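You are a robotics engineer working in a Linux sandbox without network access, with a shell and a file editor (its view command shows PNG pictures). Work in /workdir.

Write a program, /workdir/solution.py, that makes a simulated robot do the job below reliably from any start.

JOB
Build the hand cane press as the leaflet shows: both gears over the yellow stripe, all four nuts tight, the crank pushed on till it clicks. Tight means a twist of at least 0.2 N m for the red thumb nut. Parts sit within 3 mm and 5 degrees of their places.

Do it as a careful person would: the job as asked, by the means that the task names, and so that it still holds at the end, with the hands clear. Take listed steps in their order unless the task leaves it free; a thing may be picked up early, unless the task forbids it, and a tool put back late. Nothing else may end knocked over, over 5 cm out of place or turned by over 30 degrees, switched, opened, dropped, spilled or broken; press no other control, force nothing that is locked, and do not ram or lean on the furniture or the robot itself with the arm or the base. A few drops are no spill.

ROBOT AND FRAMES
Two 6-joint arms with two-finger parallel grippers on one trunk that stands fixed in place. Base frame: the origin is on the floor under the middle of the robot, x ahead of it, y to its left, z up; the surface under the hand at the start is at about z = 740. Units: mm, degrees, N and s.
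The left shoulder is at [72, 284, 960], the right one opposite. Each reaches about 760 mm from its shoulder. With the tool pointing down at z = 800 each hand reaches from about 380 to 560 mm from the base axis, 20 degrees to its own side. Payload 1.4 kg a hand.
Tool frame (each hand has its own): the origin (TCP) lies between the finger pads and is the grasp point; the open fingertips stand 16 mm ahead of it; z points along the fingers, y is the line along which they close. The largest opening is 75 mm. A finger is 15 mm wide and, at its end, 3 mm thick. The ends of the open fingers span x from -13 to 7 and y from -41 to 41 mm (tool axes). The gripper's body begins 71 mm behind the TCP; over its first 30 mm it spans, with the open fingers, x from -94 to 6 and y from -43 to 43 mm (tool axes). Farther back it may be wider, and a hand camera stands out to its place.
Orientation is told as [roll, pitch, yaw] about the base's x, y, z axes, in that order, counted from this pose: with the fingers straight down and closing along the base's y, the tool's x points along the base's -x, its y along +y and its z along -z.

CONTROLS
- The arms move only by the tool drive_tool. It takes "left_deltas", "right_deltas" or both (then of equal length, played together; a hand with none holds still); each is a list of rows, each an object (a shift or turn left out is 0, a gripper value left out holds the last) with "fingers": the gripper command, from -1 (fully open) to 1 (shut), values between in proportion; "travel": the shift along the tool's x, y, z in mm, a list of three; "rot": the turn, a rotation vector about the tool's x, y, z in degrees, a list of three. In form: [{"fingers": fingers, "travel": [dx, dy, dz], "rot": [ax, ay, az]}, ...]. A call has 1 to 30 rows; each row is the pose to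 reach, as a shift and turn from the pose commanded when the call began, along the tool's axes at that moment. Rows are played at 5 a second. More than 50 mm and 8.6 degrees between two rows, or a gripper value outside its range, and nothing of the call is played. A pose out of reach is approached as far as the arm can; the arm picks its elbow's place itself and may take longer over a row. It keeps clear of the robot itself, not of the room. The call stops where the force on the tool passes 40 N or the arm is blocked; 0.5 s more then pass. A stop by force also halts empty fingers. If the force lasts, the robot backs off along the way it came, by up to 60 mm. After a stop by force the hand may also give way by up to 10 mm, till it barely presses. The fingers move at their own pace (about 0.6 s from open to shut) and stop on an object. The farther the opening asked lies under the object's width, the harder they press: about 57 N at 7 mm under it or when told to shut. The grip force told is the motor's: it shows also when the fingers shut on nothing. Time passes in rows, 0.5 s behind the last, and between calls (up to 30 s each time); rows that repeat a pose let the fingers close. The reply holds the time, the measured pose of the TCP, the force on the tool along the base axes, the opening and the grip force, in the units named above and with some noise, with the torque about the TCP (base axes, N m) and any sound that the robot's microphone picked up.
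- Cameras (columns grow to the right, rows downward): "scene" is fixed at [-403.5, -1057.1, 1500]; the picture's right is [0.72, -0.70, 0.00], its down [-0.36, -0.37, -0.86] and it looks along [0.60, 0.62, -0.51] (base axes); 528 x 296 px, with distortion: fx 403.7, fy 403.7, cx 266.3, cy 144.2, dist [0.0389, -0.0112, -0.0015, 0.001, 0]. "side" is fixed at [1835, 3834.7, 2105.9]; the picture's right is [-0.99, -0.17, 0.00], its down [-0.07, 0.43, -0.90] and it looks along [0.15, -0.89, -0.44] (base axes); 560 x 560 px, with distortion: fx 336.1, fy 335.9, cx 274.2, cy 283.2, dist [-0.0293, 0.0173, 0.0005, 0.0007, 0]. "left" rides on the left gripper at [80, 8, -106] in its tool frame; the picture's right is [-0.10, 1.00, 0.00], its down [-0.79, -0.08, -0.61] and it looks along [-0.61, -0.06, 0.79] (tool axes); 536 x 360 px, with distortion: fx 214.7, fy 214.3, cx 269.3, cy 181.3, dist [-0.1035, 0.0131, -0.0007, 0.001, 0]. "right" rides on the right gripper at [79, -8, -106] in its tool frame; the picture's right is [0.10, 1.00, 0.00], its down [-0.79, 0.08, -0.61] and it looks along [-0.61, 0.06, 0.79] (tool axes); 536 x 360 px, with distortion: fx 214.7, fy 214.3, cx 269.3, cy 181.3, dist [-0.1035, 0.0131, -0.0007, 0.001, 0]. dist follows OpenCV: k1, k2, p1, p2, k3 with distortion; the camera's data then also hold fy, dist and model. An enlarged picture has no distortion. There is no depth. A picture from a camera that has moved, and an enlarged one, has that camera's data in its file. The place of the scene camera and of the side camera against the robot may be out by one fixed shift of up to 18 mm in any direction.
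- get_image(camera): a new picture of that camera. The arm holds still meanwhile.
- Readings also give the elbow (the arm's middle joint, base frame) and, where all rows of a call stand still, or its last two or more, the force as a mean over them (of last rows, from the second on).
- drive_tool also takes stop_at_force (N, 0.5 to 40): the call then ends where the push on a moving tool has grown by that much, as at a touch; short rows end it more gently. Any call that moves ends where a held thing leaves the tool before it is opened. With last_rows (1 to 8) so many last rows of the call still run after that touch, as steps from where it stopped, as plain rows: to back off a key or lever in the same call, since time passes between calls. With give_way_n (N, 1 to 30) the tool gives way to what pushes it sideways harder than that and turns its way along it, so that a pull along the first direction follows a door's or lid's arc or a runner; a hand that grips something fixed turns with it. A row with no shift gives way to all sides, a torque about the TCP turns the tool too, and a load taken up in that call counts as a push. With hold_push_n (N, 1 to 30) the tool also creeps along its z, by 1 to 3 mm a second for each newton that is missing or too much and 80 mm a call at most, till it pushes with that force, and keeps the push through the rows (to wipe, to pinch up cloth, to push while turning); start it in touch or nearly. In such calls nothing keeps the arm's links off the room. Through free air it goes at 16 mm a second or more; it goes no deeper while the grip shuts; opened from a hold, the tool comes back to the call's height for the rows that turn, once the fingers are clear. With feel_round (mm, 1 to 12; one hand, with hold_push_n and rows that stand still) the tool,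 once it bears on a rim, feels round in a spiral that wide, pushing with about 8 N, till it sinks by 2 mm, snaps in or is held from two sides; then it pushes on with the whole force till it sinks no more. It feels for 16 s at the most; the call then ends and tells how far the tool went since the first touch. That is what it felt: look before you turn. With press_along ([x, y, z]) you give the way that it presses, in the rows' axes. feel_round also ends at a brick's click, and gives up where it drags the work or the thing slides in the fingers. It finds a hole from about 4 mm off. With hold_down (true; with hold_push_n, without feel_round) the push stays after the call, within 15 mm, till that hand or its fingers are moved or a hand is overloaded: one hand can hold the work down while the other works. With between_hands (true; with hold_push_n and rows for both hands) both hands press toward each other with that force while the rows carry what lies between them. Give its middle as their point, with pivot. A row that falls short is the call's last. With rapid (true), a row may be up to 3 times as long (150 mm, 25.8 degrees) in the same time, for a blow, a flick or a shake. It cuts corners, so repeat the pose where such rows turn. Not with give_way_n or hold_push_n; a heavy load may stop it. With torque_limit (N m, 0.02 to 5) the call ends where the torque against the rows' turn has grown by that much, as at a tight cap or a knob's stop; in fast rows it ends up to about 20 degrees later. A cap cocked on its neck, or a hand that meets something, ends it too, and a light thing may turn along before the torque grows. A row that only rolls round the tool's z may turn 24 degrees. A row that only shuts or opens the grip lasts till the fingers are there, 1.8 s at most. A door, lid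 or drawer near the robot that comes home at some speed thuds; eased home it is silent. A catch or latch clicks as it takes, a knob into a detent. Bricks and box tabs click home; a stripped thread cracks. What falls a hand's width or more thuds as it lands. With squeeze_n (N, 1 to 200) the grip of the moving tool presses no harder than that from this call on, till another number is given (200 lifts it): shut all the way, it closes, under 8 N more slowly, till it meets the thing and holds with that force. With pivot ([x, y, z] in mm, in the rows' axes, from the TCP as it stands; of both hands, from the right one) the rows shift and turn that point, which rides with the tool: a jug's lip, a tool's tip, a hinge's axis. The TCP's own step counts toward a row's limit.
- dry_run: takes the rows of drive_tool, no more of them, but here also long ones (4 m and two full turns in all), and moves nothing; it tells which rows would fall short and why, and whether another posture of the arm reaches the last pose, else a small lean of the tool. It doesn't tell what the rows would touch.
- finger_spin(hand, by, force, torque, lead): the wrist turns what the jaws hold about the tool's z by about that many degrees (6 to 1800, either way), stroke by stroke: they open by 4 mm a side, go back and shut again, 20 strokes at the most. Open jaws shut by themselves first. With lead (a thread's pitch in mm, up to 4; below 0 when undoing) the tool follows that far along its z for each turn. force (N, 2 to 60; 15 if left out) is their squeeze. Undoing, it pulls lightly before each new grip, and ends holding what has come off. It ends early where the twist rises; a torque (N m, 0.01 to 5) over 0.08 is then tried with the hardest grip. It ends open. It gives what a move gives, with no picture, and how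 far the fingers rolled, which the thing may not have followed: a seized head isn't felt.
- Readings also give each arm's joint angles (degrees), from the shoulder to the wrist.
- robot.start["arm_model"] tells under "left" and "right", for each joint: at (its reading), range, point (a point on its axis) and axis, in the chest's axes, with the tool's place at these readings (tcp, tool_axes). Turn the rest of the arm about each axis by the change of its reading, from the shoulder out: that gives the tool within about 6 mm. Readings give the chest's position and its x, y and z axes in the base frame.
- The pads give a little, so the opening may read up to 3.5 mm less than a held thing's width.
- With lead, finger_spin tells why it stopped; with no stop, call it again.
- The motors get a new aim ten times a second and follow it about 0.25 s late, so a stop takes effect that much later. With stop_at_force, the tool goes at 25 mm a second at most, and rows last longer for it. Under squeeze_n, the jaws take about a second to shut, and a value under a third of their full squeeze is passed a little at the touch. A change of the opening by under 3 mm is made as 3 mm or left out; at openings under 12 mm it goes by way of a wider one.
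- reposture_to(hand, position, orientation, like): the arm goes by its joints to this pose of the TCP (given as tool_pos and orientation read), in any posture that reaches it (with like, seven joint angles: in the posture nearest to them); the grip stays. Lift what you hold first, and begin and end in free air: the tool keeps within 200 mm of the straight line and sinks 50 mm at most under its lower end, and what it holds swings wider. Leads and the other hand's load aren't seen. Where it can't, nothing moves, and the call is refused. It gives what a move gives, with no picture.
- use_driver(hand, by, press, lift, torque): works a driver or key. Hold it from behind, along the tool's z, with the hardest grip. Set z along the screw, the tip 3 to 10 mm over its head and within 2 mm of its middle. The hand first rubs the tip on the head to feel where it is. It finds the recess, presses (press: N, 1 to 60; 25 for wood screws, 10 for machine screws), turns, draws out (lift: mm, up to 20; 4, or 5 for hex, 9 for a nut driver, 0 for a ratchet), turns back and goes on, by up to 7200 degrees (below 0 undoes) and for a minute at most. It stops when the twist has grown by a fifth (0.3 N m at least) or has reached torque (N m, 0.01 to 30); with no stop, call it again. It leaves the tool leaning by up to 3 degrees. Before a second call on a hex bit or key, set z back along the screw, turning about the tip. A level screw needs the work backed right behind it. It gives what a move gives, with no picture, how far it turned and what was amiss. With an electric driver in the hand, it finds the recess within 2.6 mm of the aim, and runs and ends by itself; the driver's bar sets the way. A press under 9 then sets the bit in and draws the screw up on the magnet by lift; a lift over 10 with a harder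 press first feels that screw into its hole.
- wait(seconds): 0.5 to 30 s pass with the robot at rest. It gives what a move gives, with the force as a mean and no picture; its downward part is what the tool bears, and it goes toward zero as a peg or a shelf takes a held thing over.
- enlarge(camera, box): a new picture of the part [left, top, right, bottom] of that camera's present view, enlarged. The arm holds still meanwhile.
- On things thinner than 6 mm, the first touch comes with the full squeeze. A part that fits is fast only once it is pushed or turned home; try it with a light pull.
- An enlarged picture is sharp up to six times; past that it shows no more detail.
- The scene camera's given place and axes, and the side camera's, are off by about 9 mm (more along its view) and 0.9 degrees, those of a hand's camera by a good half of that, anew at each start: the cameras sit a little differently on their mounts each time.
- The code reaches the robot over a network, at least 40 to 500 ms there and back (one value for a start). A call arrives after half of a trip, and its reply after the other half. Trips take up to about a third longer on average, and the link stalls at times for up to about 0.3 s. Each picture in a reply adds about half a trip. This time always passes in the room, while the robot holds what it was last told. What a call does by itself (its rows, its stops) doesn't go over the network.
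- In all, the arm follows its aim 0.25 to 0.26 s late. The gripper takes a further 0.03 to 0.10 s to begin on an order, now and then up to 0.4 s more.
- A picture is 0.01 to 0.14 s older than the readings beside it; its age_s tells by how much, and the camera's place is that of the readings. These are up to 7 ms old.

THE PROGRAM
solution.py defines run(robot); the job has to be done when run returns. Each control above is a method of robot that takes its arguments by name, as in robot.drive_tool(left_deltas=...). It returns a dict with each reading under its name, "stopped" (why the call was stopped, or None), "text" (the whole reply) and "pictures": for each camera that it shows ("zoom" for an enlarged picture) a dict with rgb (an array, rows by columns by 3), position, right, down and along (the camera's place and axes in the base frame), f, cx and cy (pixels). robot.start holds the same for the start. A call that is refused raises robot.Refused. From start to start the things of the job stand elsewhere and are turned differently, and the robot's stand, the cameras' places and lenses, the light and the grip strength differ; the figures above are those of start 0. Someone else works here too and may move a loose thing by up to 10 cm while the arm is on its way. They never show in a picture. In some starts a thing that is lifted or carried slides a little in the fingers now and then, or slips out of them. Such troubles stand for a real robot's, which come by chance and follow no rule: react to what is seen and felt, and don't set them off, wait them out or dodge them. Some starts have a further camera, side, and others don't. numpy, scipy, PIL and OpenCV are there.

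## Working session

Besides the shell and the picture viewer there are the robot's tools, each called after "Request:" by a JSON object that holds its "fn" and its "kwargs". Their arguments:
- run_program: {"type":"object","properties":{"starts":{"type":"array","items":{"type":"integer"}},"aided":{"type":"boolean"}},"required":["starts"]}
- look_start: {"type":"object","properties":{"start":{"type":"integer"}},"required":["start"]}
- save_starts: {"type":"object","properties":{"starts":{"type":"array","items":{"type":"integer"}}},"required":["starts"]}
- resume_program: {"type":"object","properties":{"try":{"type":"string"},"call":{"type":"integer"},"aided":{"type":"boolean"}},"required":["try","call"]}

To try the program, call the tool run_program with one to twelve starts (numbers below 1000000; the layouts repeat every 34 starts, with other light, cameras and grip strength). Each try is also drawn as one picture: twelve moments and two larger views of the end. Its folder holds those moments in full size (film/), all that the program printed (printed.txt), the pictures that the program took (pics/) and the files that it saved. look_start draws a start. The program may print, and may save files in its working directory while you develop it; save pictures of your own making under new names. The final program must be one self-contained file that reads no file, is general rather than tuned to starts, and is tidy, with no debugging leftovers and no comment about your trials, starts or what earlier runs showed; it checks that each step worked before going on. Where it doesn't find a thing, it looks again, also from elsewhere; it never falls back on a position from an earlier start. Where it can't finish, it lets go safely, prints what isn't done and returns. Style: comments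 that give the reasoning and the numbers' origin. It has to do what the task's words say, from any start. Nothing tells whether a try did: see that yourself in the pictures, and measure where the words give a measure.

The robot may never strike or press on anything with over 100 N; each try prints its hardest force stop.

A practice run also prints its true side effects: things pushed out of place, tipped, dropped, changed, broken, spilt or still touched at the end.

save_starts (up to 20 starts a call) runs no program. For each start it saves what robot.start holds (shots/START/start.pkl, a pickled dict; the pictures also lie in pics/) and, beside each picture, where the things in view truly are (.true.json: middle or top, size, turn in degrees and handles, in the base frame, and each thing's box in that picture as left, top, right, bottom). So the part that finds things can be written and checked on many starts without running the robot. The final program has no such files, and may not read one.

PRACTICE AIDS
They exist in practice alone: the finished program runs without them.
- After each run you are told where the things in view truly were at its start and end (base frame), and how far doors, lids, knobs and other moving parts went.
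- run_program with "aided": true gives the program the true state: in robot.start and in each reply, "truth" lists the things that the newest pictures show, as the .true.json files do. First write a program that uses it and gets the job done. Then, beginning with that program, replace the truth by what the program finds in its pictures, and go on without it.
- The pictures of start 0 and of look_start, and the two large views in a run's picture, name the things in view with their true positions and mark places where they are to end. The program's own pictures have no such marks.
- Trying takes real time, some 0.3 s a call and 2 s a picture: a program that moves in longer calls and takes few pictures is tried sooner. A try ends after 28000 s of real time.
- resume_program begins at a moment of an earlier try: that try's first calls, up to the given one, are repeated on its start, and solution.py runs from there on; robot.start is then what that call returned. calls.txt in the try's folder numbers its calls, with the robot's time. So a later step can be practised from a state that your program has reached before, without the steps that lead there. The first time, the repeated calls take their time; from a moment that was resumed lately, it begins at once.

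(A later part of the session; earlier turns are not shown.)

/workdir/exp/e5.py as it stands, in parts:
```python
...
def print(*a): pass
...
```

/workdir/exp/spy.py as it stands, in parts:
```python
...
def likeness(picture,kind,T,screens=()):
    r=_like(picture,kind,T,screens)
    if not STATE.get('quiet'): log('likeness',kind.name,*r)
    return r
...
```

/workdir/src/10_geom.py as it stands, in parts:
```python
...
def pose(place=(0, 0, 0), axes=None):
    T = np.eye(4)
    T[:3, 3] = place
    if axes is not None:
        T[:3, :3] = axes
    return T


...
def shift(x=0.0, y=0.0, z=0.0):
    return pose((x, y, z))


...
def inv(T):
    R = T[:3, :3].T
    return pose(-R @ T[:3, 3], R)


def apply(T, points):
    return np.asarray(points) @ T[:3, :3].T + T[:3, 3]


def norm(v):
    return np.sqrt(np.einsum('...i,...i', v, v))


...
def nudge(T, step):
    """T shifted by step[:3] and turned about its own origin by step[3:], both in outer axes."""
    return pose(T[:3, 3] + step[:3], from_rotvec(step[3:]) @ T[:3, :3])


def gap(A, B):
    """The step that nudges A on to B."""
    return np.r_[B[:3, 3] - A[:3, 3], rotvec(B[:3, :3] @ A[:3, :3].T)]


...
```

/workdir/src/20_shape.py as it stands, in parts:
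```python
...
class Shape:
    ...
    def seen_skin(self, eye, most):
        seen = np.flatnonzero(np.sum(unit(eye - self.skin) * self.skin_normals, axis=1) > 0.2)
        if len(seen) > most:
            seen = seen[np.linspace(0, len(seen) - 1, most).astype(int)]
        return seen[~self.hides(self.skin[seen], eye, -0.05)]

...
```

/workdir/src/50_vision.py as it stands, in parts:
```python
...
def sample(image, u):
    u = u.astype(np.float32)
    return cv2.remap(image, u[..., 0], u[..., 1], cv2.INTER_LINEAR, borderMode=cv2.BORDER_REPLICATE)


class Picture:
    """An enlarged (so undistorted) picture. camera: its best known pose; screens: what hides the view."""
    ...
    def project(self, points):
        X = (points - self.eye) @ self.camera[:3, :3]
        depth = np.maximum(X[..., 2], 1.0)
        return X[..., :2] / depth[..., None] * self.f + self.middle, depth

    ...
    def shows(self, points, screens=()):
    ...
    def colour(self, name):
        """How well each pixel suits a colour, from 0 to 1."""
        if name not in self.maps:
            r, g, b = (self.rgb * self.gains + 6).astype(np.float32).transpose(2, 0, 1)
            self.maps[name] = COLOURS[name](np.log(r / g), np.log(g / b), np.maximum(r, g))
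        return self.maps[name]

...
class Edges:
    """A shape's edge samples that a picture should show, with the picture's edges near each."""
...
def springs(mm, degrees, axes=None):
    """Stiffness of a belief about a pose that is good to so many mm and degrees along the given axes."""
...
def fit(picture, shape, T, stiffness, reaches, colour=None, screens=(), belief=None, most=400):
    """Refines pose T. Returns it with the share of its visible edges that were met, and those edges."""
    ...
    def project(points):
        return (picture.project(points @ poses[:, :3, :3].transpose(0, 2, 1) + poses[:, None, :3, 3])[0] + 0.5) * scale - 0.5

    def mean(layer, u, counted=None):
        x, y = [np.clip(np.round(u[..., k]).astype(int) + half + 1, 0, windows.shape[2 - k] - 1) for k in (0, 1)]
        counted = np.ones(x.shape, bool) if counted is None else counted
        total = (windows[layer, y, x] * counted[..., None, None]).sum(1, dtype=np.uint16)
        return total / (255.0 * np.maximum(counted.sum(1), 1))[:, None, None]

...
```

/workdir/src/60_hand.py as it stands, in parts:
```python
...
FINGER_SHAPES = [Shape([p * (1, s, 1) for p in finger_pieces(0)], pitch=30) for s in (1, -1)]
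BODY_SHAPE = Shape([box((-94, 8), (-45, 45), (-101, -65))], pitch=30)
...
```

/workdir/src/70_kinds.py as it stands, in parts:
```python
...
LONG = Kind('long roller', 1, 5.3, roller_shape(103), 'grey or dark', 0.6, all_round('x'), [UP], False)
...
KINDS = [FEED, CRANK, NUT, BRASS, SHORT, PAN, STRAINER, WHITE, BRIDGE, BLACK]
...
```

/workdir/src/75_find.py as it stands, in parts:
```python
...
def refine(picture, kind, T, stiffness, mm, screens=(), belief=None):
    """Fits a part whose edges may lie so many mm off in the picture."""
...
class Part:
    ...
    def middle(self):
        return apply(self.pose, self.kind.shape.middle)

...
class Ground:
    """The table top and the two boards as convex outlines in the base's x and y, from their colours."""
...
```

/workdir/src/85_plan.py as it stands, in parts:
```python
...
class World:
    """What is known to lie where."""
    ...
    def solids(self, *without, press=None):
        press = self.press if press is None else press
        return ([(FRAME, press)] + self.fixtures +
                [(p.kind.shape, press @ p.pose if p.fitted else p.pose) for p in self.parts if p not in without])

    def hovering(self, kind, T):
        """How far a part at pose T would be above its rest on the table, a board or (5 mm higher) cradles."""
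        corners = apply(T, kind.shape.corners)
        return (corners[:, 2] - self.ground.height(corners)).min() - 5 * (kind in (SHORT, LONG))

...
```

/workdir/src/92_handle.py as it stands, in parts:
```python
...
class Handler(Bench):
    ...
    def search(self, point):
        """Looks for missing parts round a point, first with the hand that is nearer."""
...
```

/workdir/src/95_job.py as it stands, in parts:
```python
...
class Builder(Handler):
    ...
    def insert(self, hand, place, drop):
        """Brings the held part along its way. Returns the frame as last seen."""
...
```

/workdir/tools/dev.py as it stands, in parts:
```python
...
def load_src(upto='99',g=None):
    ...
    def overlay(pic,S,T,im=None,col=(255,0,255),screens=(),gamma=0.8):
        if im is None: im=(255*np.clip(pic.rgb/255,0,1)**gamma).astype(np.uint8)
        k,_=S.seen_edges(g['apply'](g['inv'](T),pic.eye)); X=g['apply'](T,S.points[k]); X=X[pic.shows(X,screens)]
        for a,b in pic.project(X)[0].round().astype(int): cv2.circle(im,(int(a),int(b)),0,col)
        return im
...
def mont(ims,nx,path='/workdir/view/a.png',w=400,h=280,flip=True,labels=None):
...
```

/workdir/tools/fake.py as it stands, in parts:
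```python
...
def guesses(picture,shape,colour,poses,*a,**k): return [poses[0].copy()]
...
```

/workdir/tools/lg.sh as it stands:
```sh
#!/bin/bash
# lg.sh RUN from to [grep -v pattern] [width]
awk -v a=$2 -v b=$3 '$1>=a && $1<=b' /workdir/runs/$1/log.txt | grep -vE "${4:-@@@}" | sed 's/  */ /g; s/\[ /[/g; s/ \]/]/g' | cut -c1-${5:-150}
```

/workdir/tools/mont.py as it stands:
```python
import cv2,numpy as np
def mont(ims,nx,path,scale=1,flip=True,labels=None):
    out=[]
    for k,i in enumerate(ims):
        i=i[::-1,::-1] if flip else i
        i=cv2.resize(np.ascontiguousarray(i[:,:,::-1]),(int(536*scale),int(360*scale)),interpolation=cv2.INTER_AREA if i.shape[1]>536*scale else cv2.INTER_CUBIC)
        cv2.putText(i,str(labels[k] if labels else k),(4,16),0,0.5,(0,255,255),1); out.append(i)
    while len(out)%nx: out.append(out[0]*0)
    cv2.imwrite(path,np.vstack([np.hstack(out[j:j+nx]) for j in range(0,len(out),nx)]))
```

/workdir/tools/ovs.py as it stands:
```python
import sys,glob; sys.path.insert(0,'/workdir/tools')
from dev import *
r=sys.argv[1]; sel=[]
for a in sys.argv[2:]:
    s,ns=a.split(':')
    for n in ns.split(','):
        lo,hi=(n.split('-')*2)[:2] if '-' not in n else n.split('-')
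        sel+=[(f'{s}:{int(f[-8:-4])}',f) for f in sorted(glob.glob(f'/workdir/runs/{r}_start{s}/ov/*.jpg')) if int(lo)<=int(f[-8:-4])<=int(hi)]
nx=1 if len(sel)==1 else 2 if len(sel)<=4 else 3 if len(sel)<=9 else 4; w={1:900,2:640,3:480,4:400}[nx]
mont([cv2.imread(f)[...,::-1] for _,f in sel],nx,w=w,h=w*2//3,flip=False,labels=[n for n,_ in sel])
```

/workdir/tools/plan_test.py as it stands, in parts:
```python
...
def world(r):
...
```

```bash
cd /workdir; cat > tools/insp.py <<'E'
import sys; sys.path.insert(0,'/workdir/tools')
from dev import *
load_src('99',globals())
K={k.name:k for k in KINDS+[LONG]}
cases=pickle.load(open('/workdir/exp/insp.pkl','rb'))
def load(c,per_mm=None):
    s=pickle.load(open(f"{c['run']}/ov/{c['n']:04d}.pkl",'rb')); d=dict(s['pic']); d['rgb']=cv2.imdecode(d['rgb'],1)
    now=d['f']/apply(inv(s['camera']),apply(c['T'],K[c['kind']].shape.middle))[2]
    if per_mm and 0<per_mm<now:
        k=per_mm/now; h,w=d['rgb'].shape[:2]; d['rgb']=cv2.resize(d['rgb'],None,fx=k,fy=k,interpolation=cv2.INTER_AREA)
        d['f']*=k; d['cx']=(d['cx']+.5)*k-.5; d['cy']=(d['cy']+.5)*k-.5
    half=s['opening']/2; tool=s['tool']
    pic=Picture(d,s['camera'],[(FINGER_SHAPES[0], tool @ shift(y=half), 1), (FINGER_SHAPES[1], tool @ shift(y=-half), 1),(BODY_SHAPE, tool, 3.0)],s['gains'])
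    g=Ground.__new__(Ground); g.boards=c['boards']; w=World(c['press'],g); w.parts=[Part(K[n],T) for n,T in c['others']]
    job=Handler.__new__(Handler); job.world=w
    return job,pic,Part(K[c['kind']],c['T'].copy()),now
E
cat > /tmp/a.py <<'E'
exec(open('/workdir/tools/insp.py').read())
ims=[];lab=[]
for i,c in enumerate(cases):
    r=[]
    for pm in (None,2.5):
        job,pic,part,now=load(c,pm); kind=part.kind
        screens=[(s,T,1.0) for s,T in job.world.solids()]
        T = guesses(pic, kind.shape, kind.colour, part.pose[None], 15 / kind.shape.radius, 1, 0.06)[0]
        ray = T[:3, 3] - pic.eye; T[:3, 3] -= ray * job.world.hovering(kind, T) / ray[2]
        T = refine(pic, kind, T, springs((10, 10, 3), 6 if kind.leans else (0.6, 0.6, 6)), 4, screens)
        r+=likeness(pic,kind,T,screens)
        if pm is None: im=overlay(pic,kind.shape,T,screens=screens)
    if min(r[0],r[2])<kind.sure-0.12 or r[1]<0.4:
        print(i,c['run'][-7:],c['n'],c['kind'],round(now,1),np.array(r),kind.sure); ims.append(im); lab.append(i)
mont(ims[:24],6,w=270,h=180,labels=lab)
E
python3 /tmp/a.py
```

```text
2 _start1 264 brass block 3.5 [0.47 0.92 0.48 0.92] 0.68
3 _start1 269 brass block 3.5 [0.49 0.96 0.47 0.96] 0.68
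4 _start1 274 brass block 3.5 [0.51 0.96 0.52 0.96] 0.68
9 _start1 642 long roller 1.8 [0.27 0.67 0.27 0.67] 0.6
10 _start1 694 black block 3.6 [0.15 1.   0.17 1.  ] 0.72
18 _start1 1547 feed plate 1.8 [0.07 1.   0.07 1.  ] 0.62
23 start10 684 bridge 3.6 [0.   0.   0.26 0.56] 0.74
24 start10 689 bridge 3.0 [0.09 0.64 0.12 0.73] 0.74
49 start17 457 short roller 1.8 [0.42 0.75 0.42 0.75] 0.6
63 _start2 292 brass block 3.6 [0.47 1.   0.45 1.  ] 0.68
65 _start2 377 bridge 3.0 [0.55 0.37 0.3  0.48] 0.74
68 _start2 1075 nut 4.1 [0. 0. 0. 0.] 0.72
76 start21 263 short roller 1.9 [0.44 0.68 0.44 0.68] 0.6
86 start21 950 crank -2.1 [0. 0. 0. 0.] 0.58
89 _start3 141 brass block 3.6 [0.38 1.   0.37 1.  ] 0.68
107 _start4 996 nut 4.7 [0.51 1.   0.53 1.  ] 0.72
116 _start5 363 long roller 1.5 [0.22 1.   0.22 1.  ] 0.6
122 _start5 894 nut 4.2 [0.84 0.25 0.81 0.25] 0.72
124 _start5 947 feed plate 1.8 [0.45 1.   0.45 1.  ] 0.62
126 _start9 109 pan 2.2 [0.37 1.   0.37 1.  ] 0.73
130 _start9 244 short roller 1.7 [0.48 0.91 0.48 0.91] 0.6
133 _start9 371 long roller 1.4 [0.2  0.98 0.2  0.98] 0.6
138 _start9 743 nut 4.0 [0.38 1.   0.38 1.  ] 0.72
```

View /workdir/view/a.png

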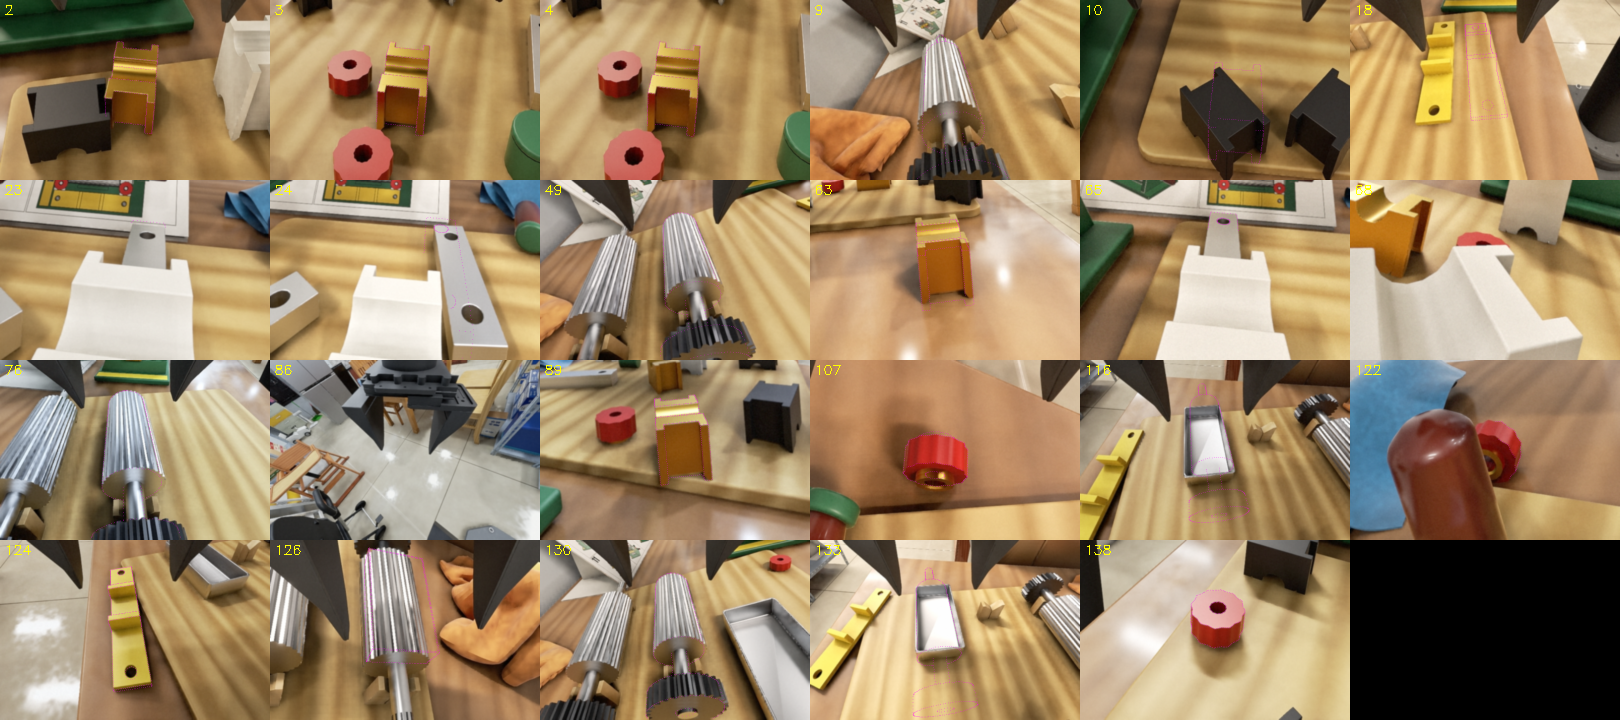

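```bash
cd /workdir; cat > /tmp/a.py <<'E'
exec(open('/workdir/tools/insp.py').read())
def plain(pic,kind,T,screens):
    per_mm=pic.f/pic.project(apply(T,kind.shape.middle))[1]
    e=Edges(pic,kind.shape,T,4,None,screens)
    if e.count<20: return 0,0
    met=(e.weight*np.exp(-0.5*(e.offset/max(1.2,0.45*per_mm))**2)).sum(1); met=met/(met+0.1)
    seen = kind.shape.seen_skin(apply(inv(T), pic.eye), 150); skin = apply(T, kind.shape.skin[seen]); skin=skin[pic.shows(skin,screens)]
    tint=sample(pic.colour(kind.colour), pic.project(skin)[0][None]).mean() if len(skin) else 0
    return (met.mean()+met[e.outline].mean())/2,tint
rng=np.random.default_rng(0)
res={}
for i,c in enumerate(cases):
    for neg in (0,1,2):
        job,pic,part,now=load(c); kind=part.kind
        if neg==1: a=rng.uniform(0,6.28); part.pose=shift(35*np.cos(a),35*np.sin(a))@part.pose
        if neg==2: part.pose=nudge(part.pose,np.r_[0,0,0,0,0,45])
        screens=[(s,T,1.0) for s,T in job.world.solids()]
        if not pic.shows(part.middle[None])[0]: continue
        T = guesses(pic, kind.shape, kind.colour, part.pose[None], 15 / kind.shape.radius, 1, 0.06)[0]
        ray = T[:3, 3] - pic.eye; T[:3, 3] -= ray * job.world.hovering(kind, T) / ray[2]
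        K_=springs((10, 10, 3), 6 if kind.leans else (0.6, 0.6, 6))
        T = refine(pic, kind, T, K_, 4, screens)
        l=likeness(pic,kind,T,screens)
        T2=fit(pic,kind.shape,T,K_,(6,4,3),None,screens,None,200)[0]
        res.setdefault((c['kind'],neg),[]).append((i,*l,*plain(pic,kind,T2,screens),norm(gap(T,T2)[:3])))
for k in sorted(res):
    r=np.array(res[k]); r=r[np.argsort(r[:,3])]
    r=r[:5] if k[1]==0 else r[::-1][:3]
    print(k,' '.join(f'#{int(a[0])}:{a[1]:.2f}/{a[3]:.2f}/{a[4]:.2f}/{a[5]:.1f}' for a in r))
E
python3 /tmp/a.py 2>&1 | grep -v Warn
```

```text
('black block', 0) #10:0.15/0.34/0.77/2.3 #11:0.79/0.83/0.98/0.1 #53:0.62/0.84/0.72/0.1 #109:0.79/0.85/0.96/0.2 #54:0.81/0.85/0.96/0.2
('black block', 1) #109:0.26/0.56/0.75/1.9 #54:0.16/0.49/0.23/2.0 #53:0.13/0.42/0.18/1.5
('black block', 2) #10:0.79/0.86/0.96/0.2 #109:0.22/0.46/0.77/0.1 #11:0.21/0.40/0.64/1.2
('brass block', 0) #63:0.47/0.65/0.80/0.2 #31:0.61/0.74/0.98/1.0 #48:0.60/0.75/0.85/0.6 #89:0.38/0.76/0.58/0.3 #112:0.71/0.77/0.96/0.0
('brass block', 1) #21:0.56/0.78/0.76/0.1 #89:0.39/0.76/0.58/0.5 #100:0.35/0.58/0.91/1.2
('brass block', 2) #63:0.24/0.47/0.57/0.6 #21:0.18/0.46/0.56/2.8 #89:0.18/0.42/0.50/1.5
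('bridge', 0) #23:0.00/0.00/0.00/0.0 #24:0.09/0.18/0.72/0.3 #12:0.65/0.74/0.84/1.9 #118:0.63/0.75/0.83/2.5 #65:0.55/0.84/0.99/0.7
('bridge', 1) #82:0.61/0.69/0.89/0.1 #25:0.66/0.69/0.95/0.2 #36:0.67/0.69/0.99/1.0
('bridge', 2) #23:0.30/0.48/0.92/0.1 #65:0.17/0.34/0.76/3.4 #12:0.16/0.32/0.83/2.8
('crank', 0) #123:0.59/0.81/0.74/0.2 #19:0.60/0.82/0.76/0.4
('crank', 1) #19:0.35/0.64/0.67/1.6 #123:0.15/0.31/0.58/1.0
('crank', 2) #19:0.16/0.40/0.28/0.8 #123:0.15/0.37/0.26/0.5
('feed plate', 0) #18:0.07/0.47/0.00/3.1 #141:0.59/0.82/0.71/0.1 #30:0.50/0.82/0.61/0.1 #70:0.70/0.82/0.89/0.4 #42:0.65/0.82/0.78/0.0
('feed plate', 1) #42:0.65/0.82/0.78/0.1 #84:0.42/0.59/0.71/1.2 #43:0.46/0.57/0.80/0.7
('feed plate', 2) #42:0.15/0.50/0.42/6.1 #141:0.06/0.24/0.21/3.7 #85:0.06/0.23/0.21/1.2
('long roller', 0) #116:0.22/0.37/0.65/1.3 #133:0.20/0.37/0.59/2.0 #9:0.27/0.51/0.82/0.6 #8:0.53/0.66/0.88/1.6 #52:0.52/0.67/0.87/0.8
('long roller', 1) #79:0.23/0.56/0.66/1.4 #52:0.42/0.54/0.88/0.2 #8:0.17/0.41/0.59/0.8
('long roller', 2) #9:0.10/0.29/0.61/3.9 #52:0.10/0.26/0.60/2.5 #116:0.06/0.21/0.66/2.7
('nut', 0) #68:0.00/0.00/0.00/0.0 #107:0.51/0.77/0.58/0.0 #66:0.80/0.84/0.97/0.0 #138:0.38/0.86/0.47/0.0 #93:0.83/0.86/0.97/0.0
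('nut', 1) #139:0.87/0.89/0.97/0.0 #27:0.85/0.89/0.97/0.0 #67:0.85/0.88/0.97/0.0
('nut', 2) #139:0.88/0.89/0.99/0.0 #121:0.86/0.89/0.98/0.0 #15:0.87/0.89/0.98/0.0
('pan', 0) #126:0.37/0.52/0.70/0.3 #98:0.71/0.71/0.84/0.0 #32:0.71/0.73/0.82/0.2 #45:0.77/0.78/0.81/0.2 #0:0.79/0.80/0.87/0.0
('pan', 1) #72:0.37/0.63/0.84/1.8 #98:0.33/0.49/0.80/3.4 #126:0.23/0.42/0.56/2.8
('pan', 2) #0:0.15/0.23/0.71/2.2 #72:0.14/0.22/0.88/1.9 #126:0.08/0.20/0.63/1.8
('short roller', 0) #49:0.42/0.55/0.82/0.4 #76:0.44/0.68/0.92/0.1 #130:0.48/0.69/0.76/0.8 #113:0.57/0.70/0.87/1.0 #5:0.55/0.72/0.87/2.0
('short roller', 1) #113:0.16/0.49/0.56/5.1 #5:0.19/0.46/0.66/1.4 #76:0.20/0.45/0.66/0.9
('short roller', 2) #49:0.08/0.21/0.49/1.1 #130:0.06/0.21/0.55/1.3 #113:0.06/0.20/0.46/0.7
('strainer', 0) #88:0.73/0.79/0.93/2.4 #61:0.70/0.82/0.89/1.4 #127:0.76/0.83/0.94/2.0 #99:0.76/0.84/0.97/0.1 #1:0.77/0.85/0.97/0.1
('strainer', 1) #88:0.73/0.79/0.93/2.4 #110:0.48/0.68/0.88/1.0 #127:0.52/0.65/0.87/3.2
('strainer', 2) #61:0.12/0.34/0.58/0.1 #88:0.11/0.31/0.66/0.3 #110:0.07/0.27/0.60/1.2
('white block', 0) #115:0.75/0.81/0.97/0.0 #51:0.74/0.81/1.00/0.1 #7:0.70/0.82/0.98/0.0 #77:0.80/0.83/0.98/0.1 #50:0.81/0.83/0.99/0.0
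('white block', 1) #7:0.31/0.54/0.88/0.4 #77:0.40/0.53/0.94/0.2 #114:0.19/0.52/0.16/0.6
('white block', 2) #51:0.24/0.50/0.67/5.8 #114:0.19/0.44/0.50/1.7 #131:0.14/0.39/0.61/0.3
```

```bash
cd /workdir; python3 - <<'E'
import json,glob
f=sorted(glob.glob('shots/1/**/*.true.json',recursive=True))
seen={}
for s in range(0,10):
  for g in glob.glob(f'shots/{s}/**/*scene*.true.json',recursive=True):
    d=json.load(open(g))
    for t in (d if isinstance(d,list) else d.get('things',d)):
        if t['name'] not in seen: seen[t['name']]=t; print({k:v for k,v in t.items() if k not in('box',)})
E
python3 tools/ovs.py 024 17:457-459 9:244-246 4:0 1:395-397 >/dev/null
```

```text
{'name': 'short-shafted roller', 'centre': [718.0, -128.0, 780.0], 'size': [53.0, 53.0, 172.0], 'yaw': -168.0, 'tilt': 90, 'foot_top_z': [753.0, 806.0]}
{'name': 'hand press frame', 'centre': [532.0, -334.0, 831.0], 'size': [200.0, 160.0, 182.0], 'yaw': -135.0, 'tilt': 0, 'foot_top_z': [740.0, 922.0]}
{'name': 'long-shafted roller', 'centre': [786.0, -189.0, 780.0], 'size': [53.0, 53.0, 197.0], 'yaw': -170.0, 'tilt': 90, 'foot_top_z': [753.0, 806.0]}
{'name': 'juice pan', 'centre': [683.0, -36.0, 761.0], 'size': [108.0, 58.0, 26.0], 'yaw': -124.0, 'tilt': 0, 'foot_top_z': [748.0, 774.0]}
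{'name': 'pulp strainer', 'centre': [608.0, -147.0, 758.0], 'size': [98.0, 48.0, 21.0], 'yaw': -124.0, 'tilt': 0, 'foot_top_z': [748.0, 769.0]}
{'name': 'feed plate', 'centre': [647.0, 59.0, 760.0], 'size': [148.0, 31.0, 24.0], 'yaw': 49.0, 'tilt': 0, 'foot_top_z': [748.0, 772.0]}
{'name': 'brass bearing block', 'centre': [319.0, -374.0, 762.0], 'size': [25.0, 40.0, 28.0], 'yaw': 40.0, 'tilt': 0, 'foot_top_z': [748.0, 776.0]}
{'name': 'white spacer block', 'centre': [383.0, -400.0, 775.0], 'size': [25.0, 40.0, 54.0], 'yaw': 70.0, 'tilt': 0, 'foot_top_z': [748.0, 802.0]}
{'name': 'black top block', 'centre': [293.0, -307.0, 761.0], 'size': [25.0, 40.0, 26.0], 'yaw': 178.0, 'tilt': 0, 'foot_top_z': [748.0, 774.0]}
{'name': 'clamp bridge', 'centre': [448.0, -491.0, 755.0], 'size': [22.0, 88.0, 14.0], 'yaw': -135.0, 'tilt': 0, 'foot_top_z': [748.0, 762.0]}
{'name': 'red thumb nut', 'centre': [369.0, -333.0, 752.0], 'size': [25.0, 25.0, 16.0], 'yaw': 134.0, 'tilt': 90, 'foot_top_z': [735.0, 770.0]}
```

View /workdir/view/a.png

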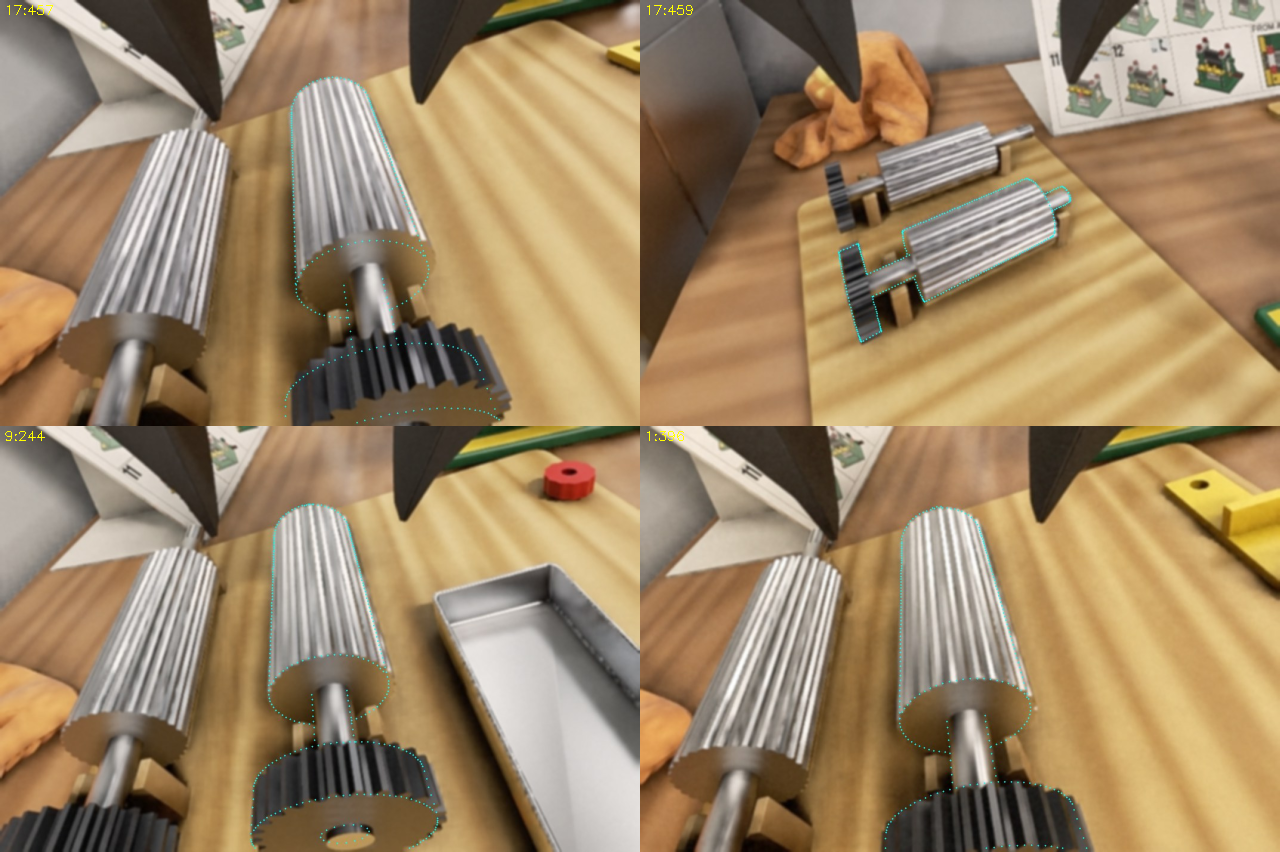

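```bash
cd /workdir; python3 - <<'E'
import re,glob,numpy as np
np.set_printoptions(precision=1,suppress=True,linewidth=200)
R={}
for d in sorted(glob.glob('runs/024_*')):
    cur=None;sn=0
    for l in open(d+'/log.txt'):
        m=re.match(r'\s*\d+\s+insert (left|right) (.*)>\[(.*)\]',l)
        if m: cur=(m.group(2),m.group(1)[0],np.array(m.group(3).split(),float)); sn=0
        if 'advance -> False' in l: sn+=1
        m=re.search(r'HELD AT \[(.*)\]',l)
        if m: R.setdefault(cur[0],[]).append(f"{d.split('start')[1]}{cur[1]}{'+' if cur[2][0]>0 else '-'}{'!'*min(sn,3)}:"+','.join(m.group(1).split()[:3]))
        m=re.search(r'VERIFY .* \[(.*)\]',l)
        if m: R[cur[0]][-1]+='/'+','.join(m.group(1).split()[:3])
for k,v in R.items(): print(k,' '.join(v),'\n')
E
```

```text
pan 1l-!!:-0.4,-1.7,-0.3/1.2,-1.5,1.3 12l-!:0.2,0.9,2./-3.4,-2.3,2.3 17l-:0.6,0.9,2.2/-3.2,-1.2,0.7 21l-:-1.4,0.8,-0.4/-3.5,-3.,1.8 4l-!:-0.5,0.4,1.4/-2.3,-2.9,2.3 

strainer 1l-!!!:0.5,0.9,0.5/-1.1,0.5,1.7 10l-:1.5,1.9,2.3/-3.3,0.2,-1.3 12l-:-0.4,2.5,0.9/-2.7,0.7,0.9 17l-:0.,0.3,1.4/-0.7,0.2,1.8 2l-:-3.4,3.,-4.3/0.2,0.7,0.7 21l-:-1.2,1.1,0.6/-1.3,1.,-0.1 3l-:-1.2,-0.4,0.5/-2.6,2.9,0.3 4l-!:0.1,-1.6,2.1/0.,1.1,-0. 5l-:-0.2,-0.5,0.3/0.,0.,-0. 9l-:-1.2,-0.6,-0.6/-0.,0.,-0. 

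brass block 1r+:0.7,0.8,55.7/-0.6,-0.,0. 1r-!!:2.8,0.,51.5/0.2,-0.5,-0. 10r+:0.,-0.6,57.4/-0.,0.,0. 12r+:-0.4,-0.2,59.7/0.1,-0.,-0.1 17l-!:-2.6,0.3,55./-0.,-0.,-0.1 17l+:-0.,0.9,55.6/0.,0.,0. 21l+:-0.9,-0.3,60.6/-0.3,-0.4,0. 21l-:-1.2,-1.1,61.4/-0.1,-0.2,-0.3 4r+:-1.5,-0.1,51.7/0.,0.,-0. 5r+:-0.5,0.1,61.3/-0.,-0.2,0.2 5r-:-0.4,0.2,52.5/-0.5,-0.1,0.2 9r+:-0.5,0.4,62.3/-0.3,-0.1,-0.1 9l-:0.3,-0.6,49.1/0.1,-0.9,0.6 

short roller 1l-:-0.3,0.6,2.7/0.4,-0.3,1.3 17l-:-2.4,1.5,3.7/-0.,-0.4,0.8 21l-:-0.2,0.9,3.5/-1.9,0.8,4.9 5l-:-1.2,1.7,1.8/-2.,0.8,2.7 9l-:1.1,1.2,2.6/0.2,0.8,2.2 

white block 1r+:0.1,-0.1,3.2/-0.3,0.3,0.1 1r-!:0.2,-0.,2.8/0.,0.,-0.1 17r+:-0.9,-0.3,11.3/0.1,0.1,0.7 17r-:-0.7,-0.2,0.3/0.1,-0.,0.5 21l-:0.3,-0.4,4.1/0.3,0.,0.2 21l+:0.7,0.4,9.8/-0.8,-0.5,0. 5l+:0.3,-0.4,0.7/0.,-0.,0. 5r-:-3.2,0.2,6.2/-0.6,-0.1,0.2 9r-:1.,-0.1,1.5/-0.,0.,0. 9l+:5.9,0.9,-11.5/0.2,0.6,0.4 

long roller 1l-:-0.1,1.8,2.5/2.2,-0.8,0.1 17l-:-0.4,3.2,2.6/-1.1,-0.7,1.9 21l-:0.2,-1.3,2.6/0.1,0.8,2.4 

black block 1r+:-0.4,-0.2,20.8/0.3,0.8,-0.2 1l-:-0.7,0.3,19.2/-0.5,-0.3,0. 17r+:-0.6,0.7,20.3/-0.6,-0.4,-0. 17r-:-0.7,0.1,17.3/-0.2,0.,-0.7 

bridge 1r+!:-1.7,-0.5,1./1.1,0.,-0.7 1r-!:-2.,0.5,-0.7/0.8,-1.1,-0.3 10r+:0.3,-0.4,0.1/0.9,-0.3,-0.3 10l-:-0.1,-0.2,2.3/0.1,-0.,-0.8 12r+:-0.4,-0.3,-0.5/1.1,-0.4,-0.5 12r-:-1.4,0.3,1.9/-0.3,-0.8,-1. 17r+:-0.8,0.4,-0./0.2,0.2,-0.7 17r-:-0.4,-0.,0.4/0.7,-1.9,0.9 2l-:0.6,1.6,1.1/-0.9,0.3,-0.7 2l+:0.1,-0.5,0.3/0.4,0.5,0.8 3l-:-0.8,0.3,1.6/-0.2,-0.6,-0.4 3l+:-0.6,1.,1.2/-0.9,0.4,1.6 4r-:1.2,-0.4,3.8/0.4,-1.,-0.3 4r+!:1.,0.5,0.5/0.8,0.,-0.4 5r+:0.,-0.6,0.3/0.9,0.,-0.5 5r-:0.6,-0.1,-0.7/0.4,-0.4,-0.7 9r+:-0.7,0.1,0.6/0.8,-0.3,-0.5 9r-:-0.8,-0.4,1.9/0.3,1.4,0.5 

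nut 1r+:0.2,0.1,8. 1r+:0.5,0.7,8.6 1r-!:-1.6,-1.,8.7 1r-:2.,1.6,5.7 10r+:-0.6,-0.,8. 10l-:-0.3,0.2,10.1 10l-:1.4,2.1,4.8 10l+:13.1,1.1,8.8 12r+:-0.2,-0.1,8.2 12r+:0.1,0.5,10.3 12r-:-0.9,-0.1,8.6 12r-:-0.3,1.1,6.9 17r+:0.5,0.4,8.3 17r+:0.5,0.7,8.4 17r-!!!:-1.8,0.9,8.5 17r-:1.,1.,8.7 2r+:0.,0.2,8.1 2l-:-1.1,0.8,9.3 2l-:0.4,-0.1,8.1 3l-:-0.9,0.5,8.7 3r+!!!:2.7,-0.3,12.4 3l-:-0.3,0.7,8.1 3r+:1.8,0.7,7.8 4r+:0.1,0.2,8.4 4r+:0.1,0.2,8. 4r-:-0.9,-0.1,8.4 4l-:1.1,-1.5,8.3 5r+:-0.3,0.,8.5 5r+:0.,-0.1,9.3 5l-:0.1,-0.1,8.1 9r+:-0.2,0.1,8.2 9l-:0.3,0.3,8.3 9r+:0.,0.4,7.9 9l-:0.5,-0.3,8.7 

feed plate 1l-:-1.,-0.8,1.7/0.2,-0.4,0.6 10l-:0.7,0.1,2.4/0.1,0.1,0.8 12l-:0.5,0.1,2.4/-0.1,0.4,-2.2 21l-:-0.9,0.9,2.5/-1.,-0.9,1.4 3l-:0.8,0.6,3.2/-0.8,-0.3,-0.4 4l-:-0.5,-0.6,3.7/-0.3,0.3,-1.8 5l-:0.9,-0.9,0.2/0.5,0.9,-1.5 9l-:-0.5,0.8,2.6/-0.3,0.1,-1. 

crank 1r+!:-1.7,-18.1,-4.2/1.2,-1.,1.9 
```

```bash
cd /workdir; for s in 1 12 10; do grep -nE "HELD AT|thud" runs/024_start$s/log.txt | tail -7 | cut -c1-90; done; tools/lg.sh 024_start12 1000 1030 "likeness|fit \['nut|check_hold|sight (l|r)" 150 | head -50
```

```text
2762: 972   HELD AT [ 0.5  0.7  8.6  0.  -0.1  0. ]
3154:1142   HELD AT [-1.6 -1.   8.7  0.3 -0.6 -0. ]
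3463:1265   HELD AT [ 2.   1.6  5.7  1.3 -0.5 -0. ]
3469:1269   !! drive_tool None heard: thud, thud
3472:1270     !! drive_tool None heard: thud
3934:1573   HELD AT [-1.  -0.8  1.7  0.2 -0.1 -0.1]
4088:1617   HELD AT [ -1.7 -18.1  -4.2  -1.    0.7  -0.3]
1551: 605   HELD AT [-1.4  0.3  1.9  0.6 -0.2  0.2]
1642: 633   HELD AT [-0.2 -0.1  8.2  0.2  0.1  0.3]
1847: 747   HELD AT [ 0.1  0.5 10.3 -0.  -0.   0.2]
2150: 893   HELD AT [-0.9 -0.1  8.6 -0.   0.1  0. ]
2430:1022   HELD AT [-0.3  1.1  6.9  0.   0.1  0.2]
2604:1163     !! drive_tool None heard: thud
2881:1319   HELD AT [0.5 0.1 2.4 0.5 0.  0.1]
2022: 742   HELD AT [-0.1 -0.2  2.3 -0.3 -0.4  0. ]
2194: 768   HELD AT [-0.6 -0.   8.   0.2 -0.2  0. ]
2468: 939   HELD AT [-0.3  0.2 10.1  0.1  0.6 -0.2]
2893:1120   HELD AT [ 1.4  2.1  4.8  0.2 -0.3  0.1]
2897:1123     !! drive_tool None heard: thud
3414:1423   HELD AT [13.1  1.1  8.8 -0.6  0.8  0.1]
4284:1924   HELD AT [ 0.7  0.1  2.4 -0.2  0.  -0.2]
1000 inspect -> True
1001 right glide [378.3 -283.7 825.1] miss [-2.8 -0.1 -1.2 -0.3 0.5 -0.6] F [-4. -2.6 0.2] open 35.90
1002 right glide [377.9 -283.8 765.1] miss [-2.7 -1.4 -1.3 -0.4 0.7 -0.2] F [0.3 1.5 2.7] open 35.60
1003 right settle [377.9 -283.8 765.1] miss [-0.9 -0. -0.7 -0.3 0.2 -0.6] F [-0.1 0.3 -0.6] open 35.90
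1004 right grip 0 -> 24.20 54.3 moved [0. -0.4 -0.1 0. -0. -0.1]
1005 right glide [377.1 -284.2 824.3] miss [0.5 -0.7 -0.4 -0. 0.1 0.] F [1.9 0.7 -2.8] open 24.20
1006 take -> (56,6)
1006 fetch -> (right,nut>[-64. 30. 175.],0.00)
1006 insert right nut>[-64. 30. 175.] 0.00
1007 right arch [49. 40.1 61.1 46.4 30.4 38.7] miss [4.7 0.8 -0.8 0.3 -0.4 -0.7] dq [-0.25, 0.81, -0.99, -0.12, 0.32, 0.4]
1008 fit ['frame'] 0.77 205 [-1.2 0.8 -0.1 -0. -0.2 0.1]
1008 sight -> T[436.1 2.1 739.9]
1010 right glide [435. 65.1 944.9] miss [1.9 0.1 -3.9 -0.1 0.4 -0.5] F [7.9 8.4 1.5] open 24.20
1010 line_up right T[-64. 30. 193.5] T[436.1 2.1 739.9]
1011 fit ['frame'] 0.83 316 [-0.3 1.3 1.2 0.4 0. -0.5]
1011 sight -> T[435.8 3.4 741.1]
1013 right glide [432.4 64.3 947.3] miss [1.4 -0.9 -2.8 0.1 0.5 -0.3] F [-1.5 -3.7 -2.9] open 24.20
1015 right settle [432.4 64.3 947.3] miss [2.5 -0.3 -1.8 -0.1 0.1 -0.3] F [-3.4 -4.6 -1.8] open 24.20
1016 fit ['frame'] 0.81 328 [0.3 -0.6 -0.8 -0.1 0. 0.2]
1016 sight -> T[436.1 2.8 740.3]
1019 right settle [432.5 64. 946.4] miss [1.2 1.1 -1. 0.1 0.1 -0.1] F [2.7 3.7 1.6] open 24.20
1019 line_up -> T[436.1 2.8 740.3]
1019 advance right T[464.2 66.4 934.2] T[464.3 66.5 923.2]
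1020 right glide [432.6 64. 935.4] miss [0.1 -0.1 0.3 -0.1 0.2 -0.] F [2.1 2.9 2.2] open 24.20
1020 advance -> True
1020 insert -> T[436.1 2.8 740.3]
1021 fit ['frame'] 0.82 360 [1.2 -1.5 -0.1 -0. -0.1 -0.2]
1021 sight -> T[437.3 1.3 740.2]
1022 HELD AT [-0.3 1.1 6.9 0. 0.1 0.2]
1022 start_thread right nut>[-64. 30. 175.] T[437.3 1.3 740.2]
1023 start_thread -> None
1023 let_go right 3
1025 right grip 32.20 -> 32.20 0.1 moved [0.3 0. 1. 0. 0. -0.1]
1025 let_go -> None
1026 screw_down nut>[-64. 30. 175.]
1026 STROKE 1 -30 225 155
1027 right arch [-20. -8. 92. 78. 0. 0.] miss [-1.6 6.5 0.7 -0.7 -0.4 0.6] dq [1.7, -1.27, 0.98, -0.33, 0.88, 0.9]
1028 left arch [-23.9 46.8 43.2 87. 29.9 83.9] miss [0.8 3.6 1.2 -0.4 -0.6 -0.1] dq [0.51, -1.32, 2.11, -1.24, 0.19, 0.64]
1029 fit ['frame'] 0.69 683 [-2.8 -5.5 -0.2 -0.7 0.1 -0.1]
1029 sight -> T[434.5 -4.2 739.8]
```

```bash
cd /workdir; python3 tools/ovs.py 024 12:1021,1022,1033-1034 1:1264,1265 10:1119,1120,1422,1423 17:1342; tools/lg.sh 024_start12 1030 1300 "likeness|fit |sight|grip|nut_height" 130 | awk 'NR%2==0' | head -24
```

```text
1034 NUT AT [0.1 0.1 8.9 0.6 1.5 -0.5] guess 8.50
1044 fwd 1 7.96 1.00 [0.2 1.2 -0.9 0.3 0.1 0.8] 7.10 [-13.3 3.6 0.9] [0.05, -0.05, 0.15] 1606.00
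1056 fwd 3 6.89 1.00 [2.3 0.2 6. -0.2 -1.3 0.5] 0.70 [-4.5 1.4 -0.7] [0.03, -0.1, 0.04] 1630.90
1064 fwd 4 6.35 1.00 [2.1 -0.5 5.2 -0.3 -1.3 0.2] 0.00 [-11.7 3.3 -3.5] [0.06, -0.07, 0.07] 1644.40
1076 fwd 6 5.27 1.00 [2.4 1.1 5.4 -0.2 -1.2 0.2] 0.00 [-10. 2.8 -3.7] [0.05, -0.09, 0.07] 1669.10
1082 fwd 7 4.73 0.50 [-1. -5.2 4.1 0.2 0. 78.5] 0.20 [-1.3 1.2 -0.6] [-0.05, -0.02, -0.07] 1681.20
1090 fwd 8 4.46 1.00 [1. 0.5 7. -0.2 -1.5 0.5] 0.00 [-1.7 -0.5 -0.9] [0.06, -0.07, 0.11] 1693.40
1102 fwd 10 3.39 1.00 [0.3 0.2 4.8 0.1 -0.6 1.1] 7.10 [3.4 -2.8 1.7] [0.11, -0.09, 0.19] 1721.70
1113 NUT AT [-0.1 -0. 1.8 0.4 0.2 9.8] guess 2.31
1121 NUT AT [-0.1 -0.1 1.8 1.8 0.1 -9.9] guess 1.77
1129 NUT AT [-0.1 -0.1 1.6 0.3 -0.1 -9.8] guess 1.23
1138 NUT AT [-0.1 -0. 1.9 1.8 0.8 -9.9] guess 0.70
1147 NUT AT [-0. -0.1 1.9 0.3 0.1 -0.8] guess 0.16
1156 NUT AT [-0.1 -0. 1.7 0.3 0.2 -9.9] guess -0.38
1163 !! drive_tool None heard: thud
1169 fwd 18 -0.92 1.00 [0.3 0.5 4.1 -0.1 -0.3 0.9] 7.10 [5.2 -2.7 1.4] [0.06, 0.17, 0.02] 1873.50
1178 fwd 19 -1.46 1.00 [-0.5 0.2 4.9 -0.2 -0.5 1.2] 7.10 [-11. 2.9 -0.4] [0.08, -0.03, 0.21] 1895.00
1187 fwd 20 -1.99 1.00 [-0.4 -0. 4.9 -0.3 -0.4 1.] 7.10 [-9.6 0.8 0.4] [0.11, 0.01, 0.12] 1916.60
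1196 fwd 21 -2.53 1.00 [-0.7 -0.5 4.7 0. -0.5 1.1] 7.10 [-13.4 4.1 0.6] [0.0, -0.07, 0.2] 1938.10
1205 fwd 22 -3.07 1.00 [0.1 0.8 3.5 0.2 -0.4 1.] 7.10 [-9.3 1.9 -0.5] [0.11, 0.04, 0.12] 1960.20
1214 fwd 23 -3.61 1.00 [-0.3 -0.2 4.1 -0.1 -0.2 1.] 7.10 [-9.6 1.6 0.4] [0.1, 0.0, 0.13] 1981.80
1223 fwd 24 -4.15 1.00 [-1. -2.7 6.2 -0.5 -0.5 0.7] 7.10 [-10.5 2.5 -0.2] [0.02, -0.13, 0.14] 2003.70
1232 fwd 25 -4.69 1.00 [-0.3 -0.4 3.3 -0. -0.6 1.] 7.10 [-0.5 -0.3 -0.4] [0.06, 0.05, 0.19] 2025.00
1241 fwd 26 -5.22 1.00 [-0.9 -2.5 5. -0.2 -0.5 0.5] 7.40 [-1.2 -1.2 -0.2] [0.13, -0.07, 0.13] 2046.30
```

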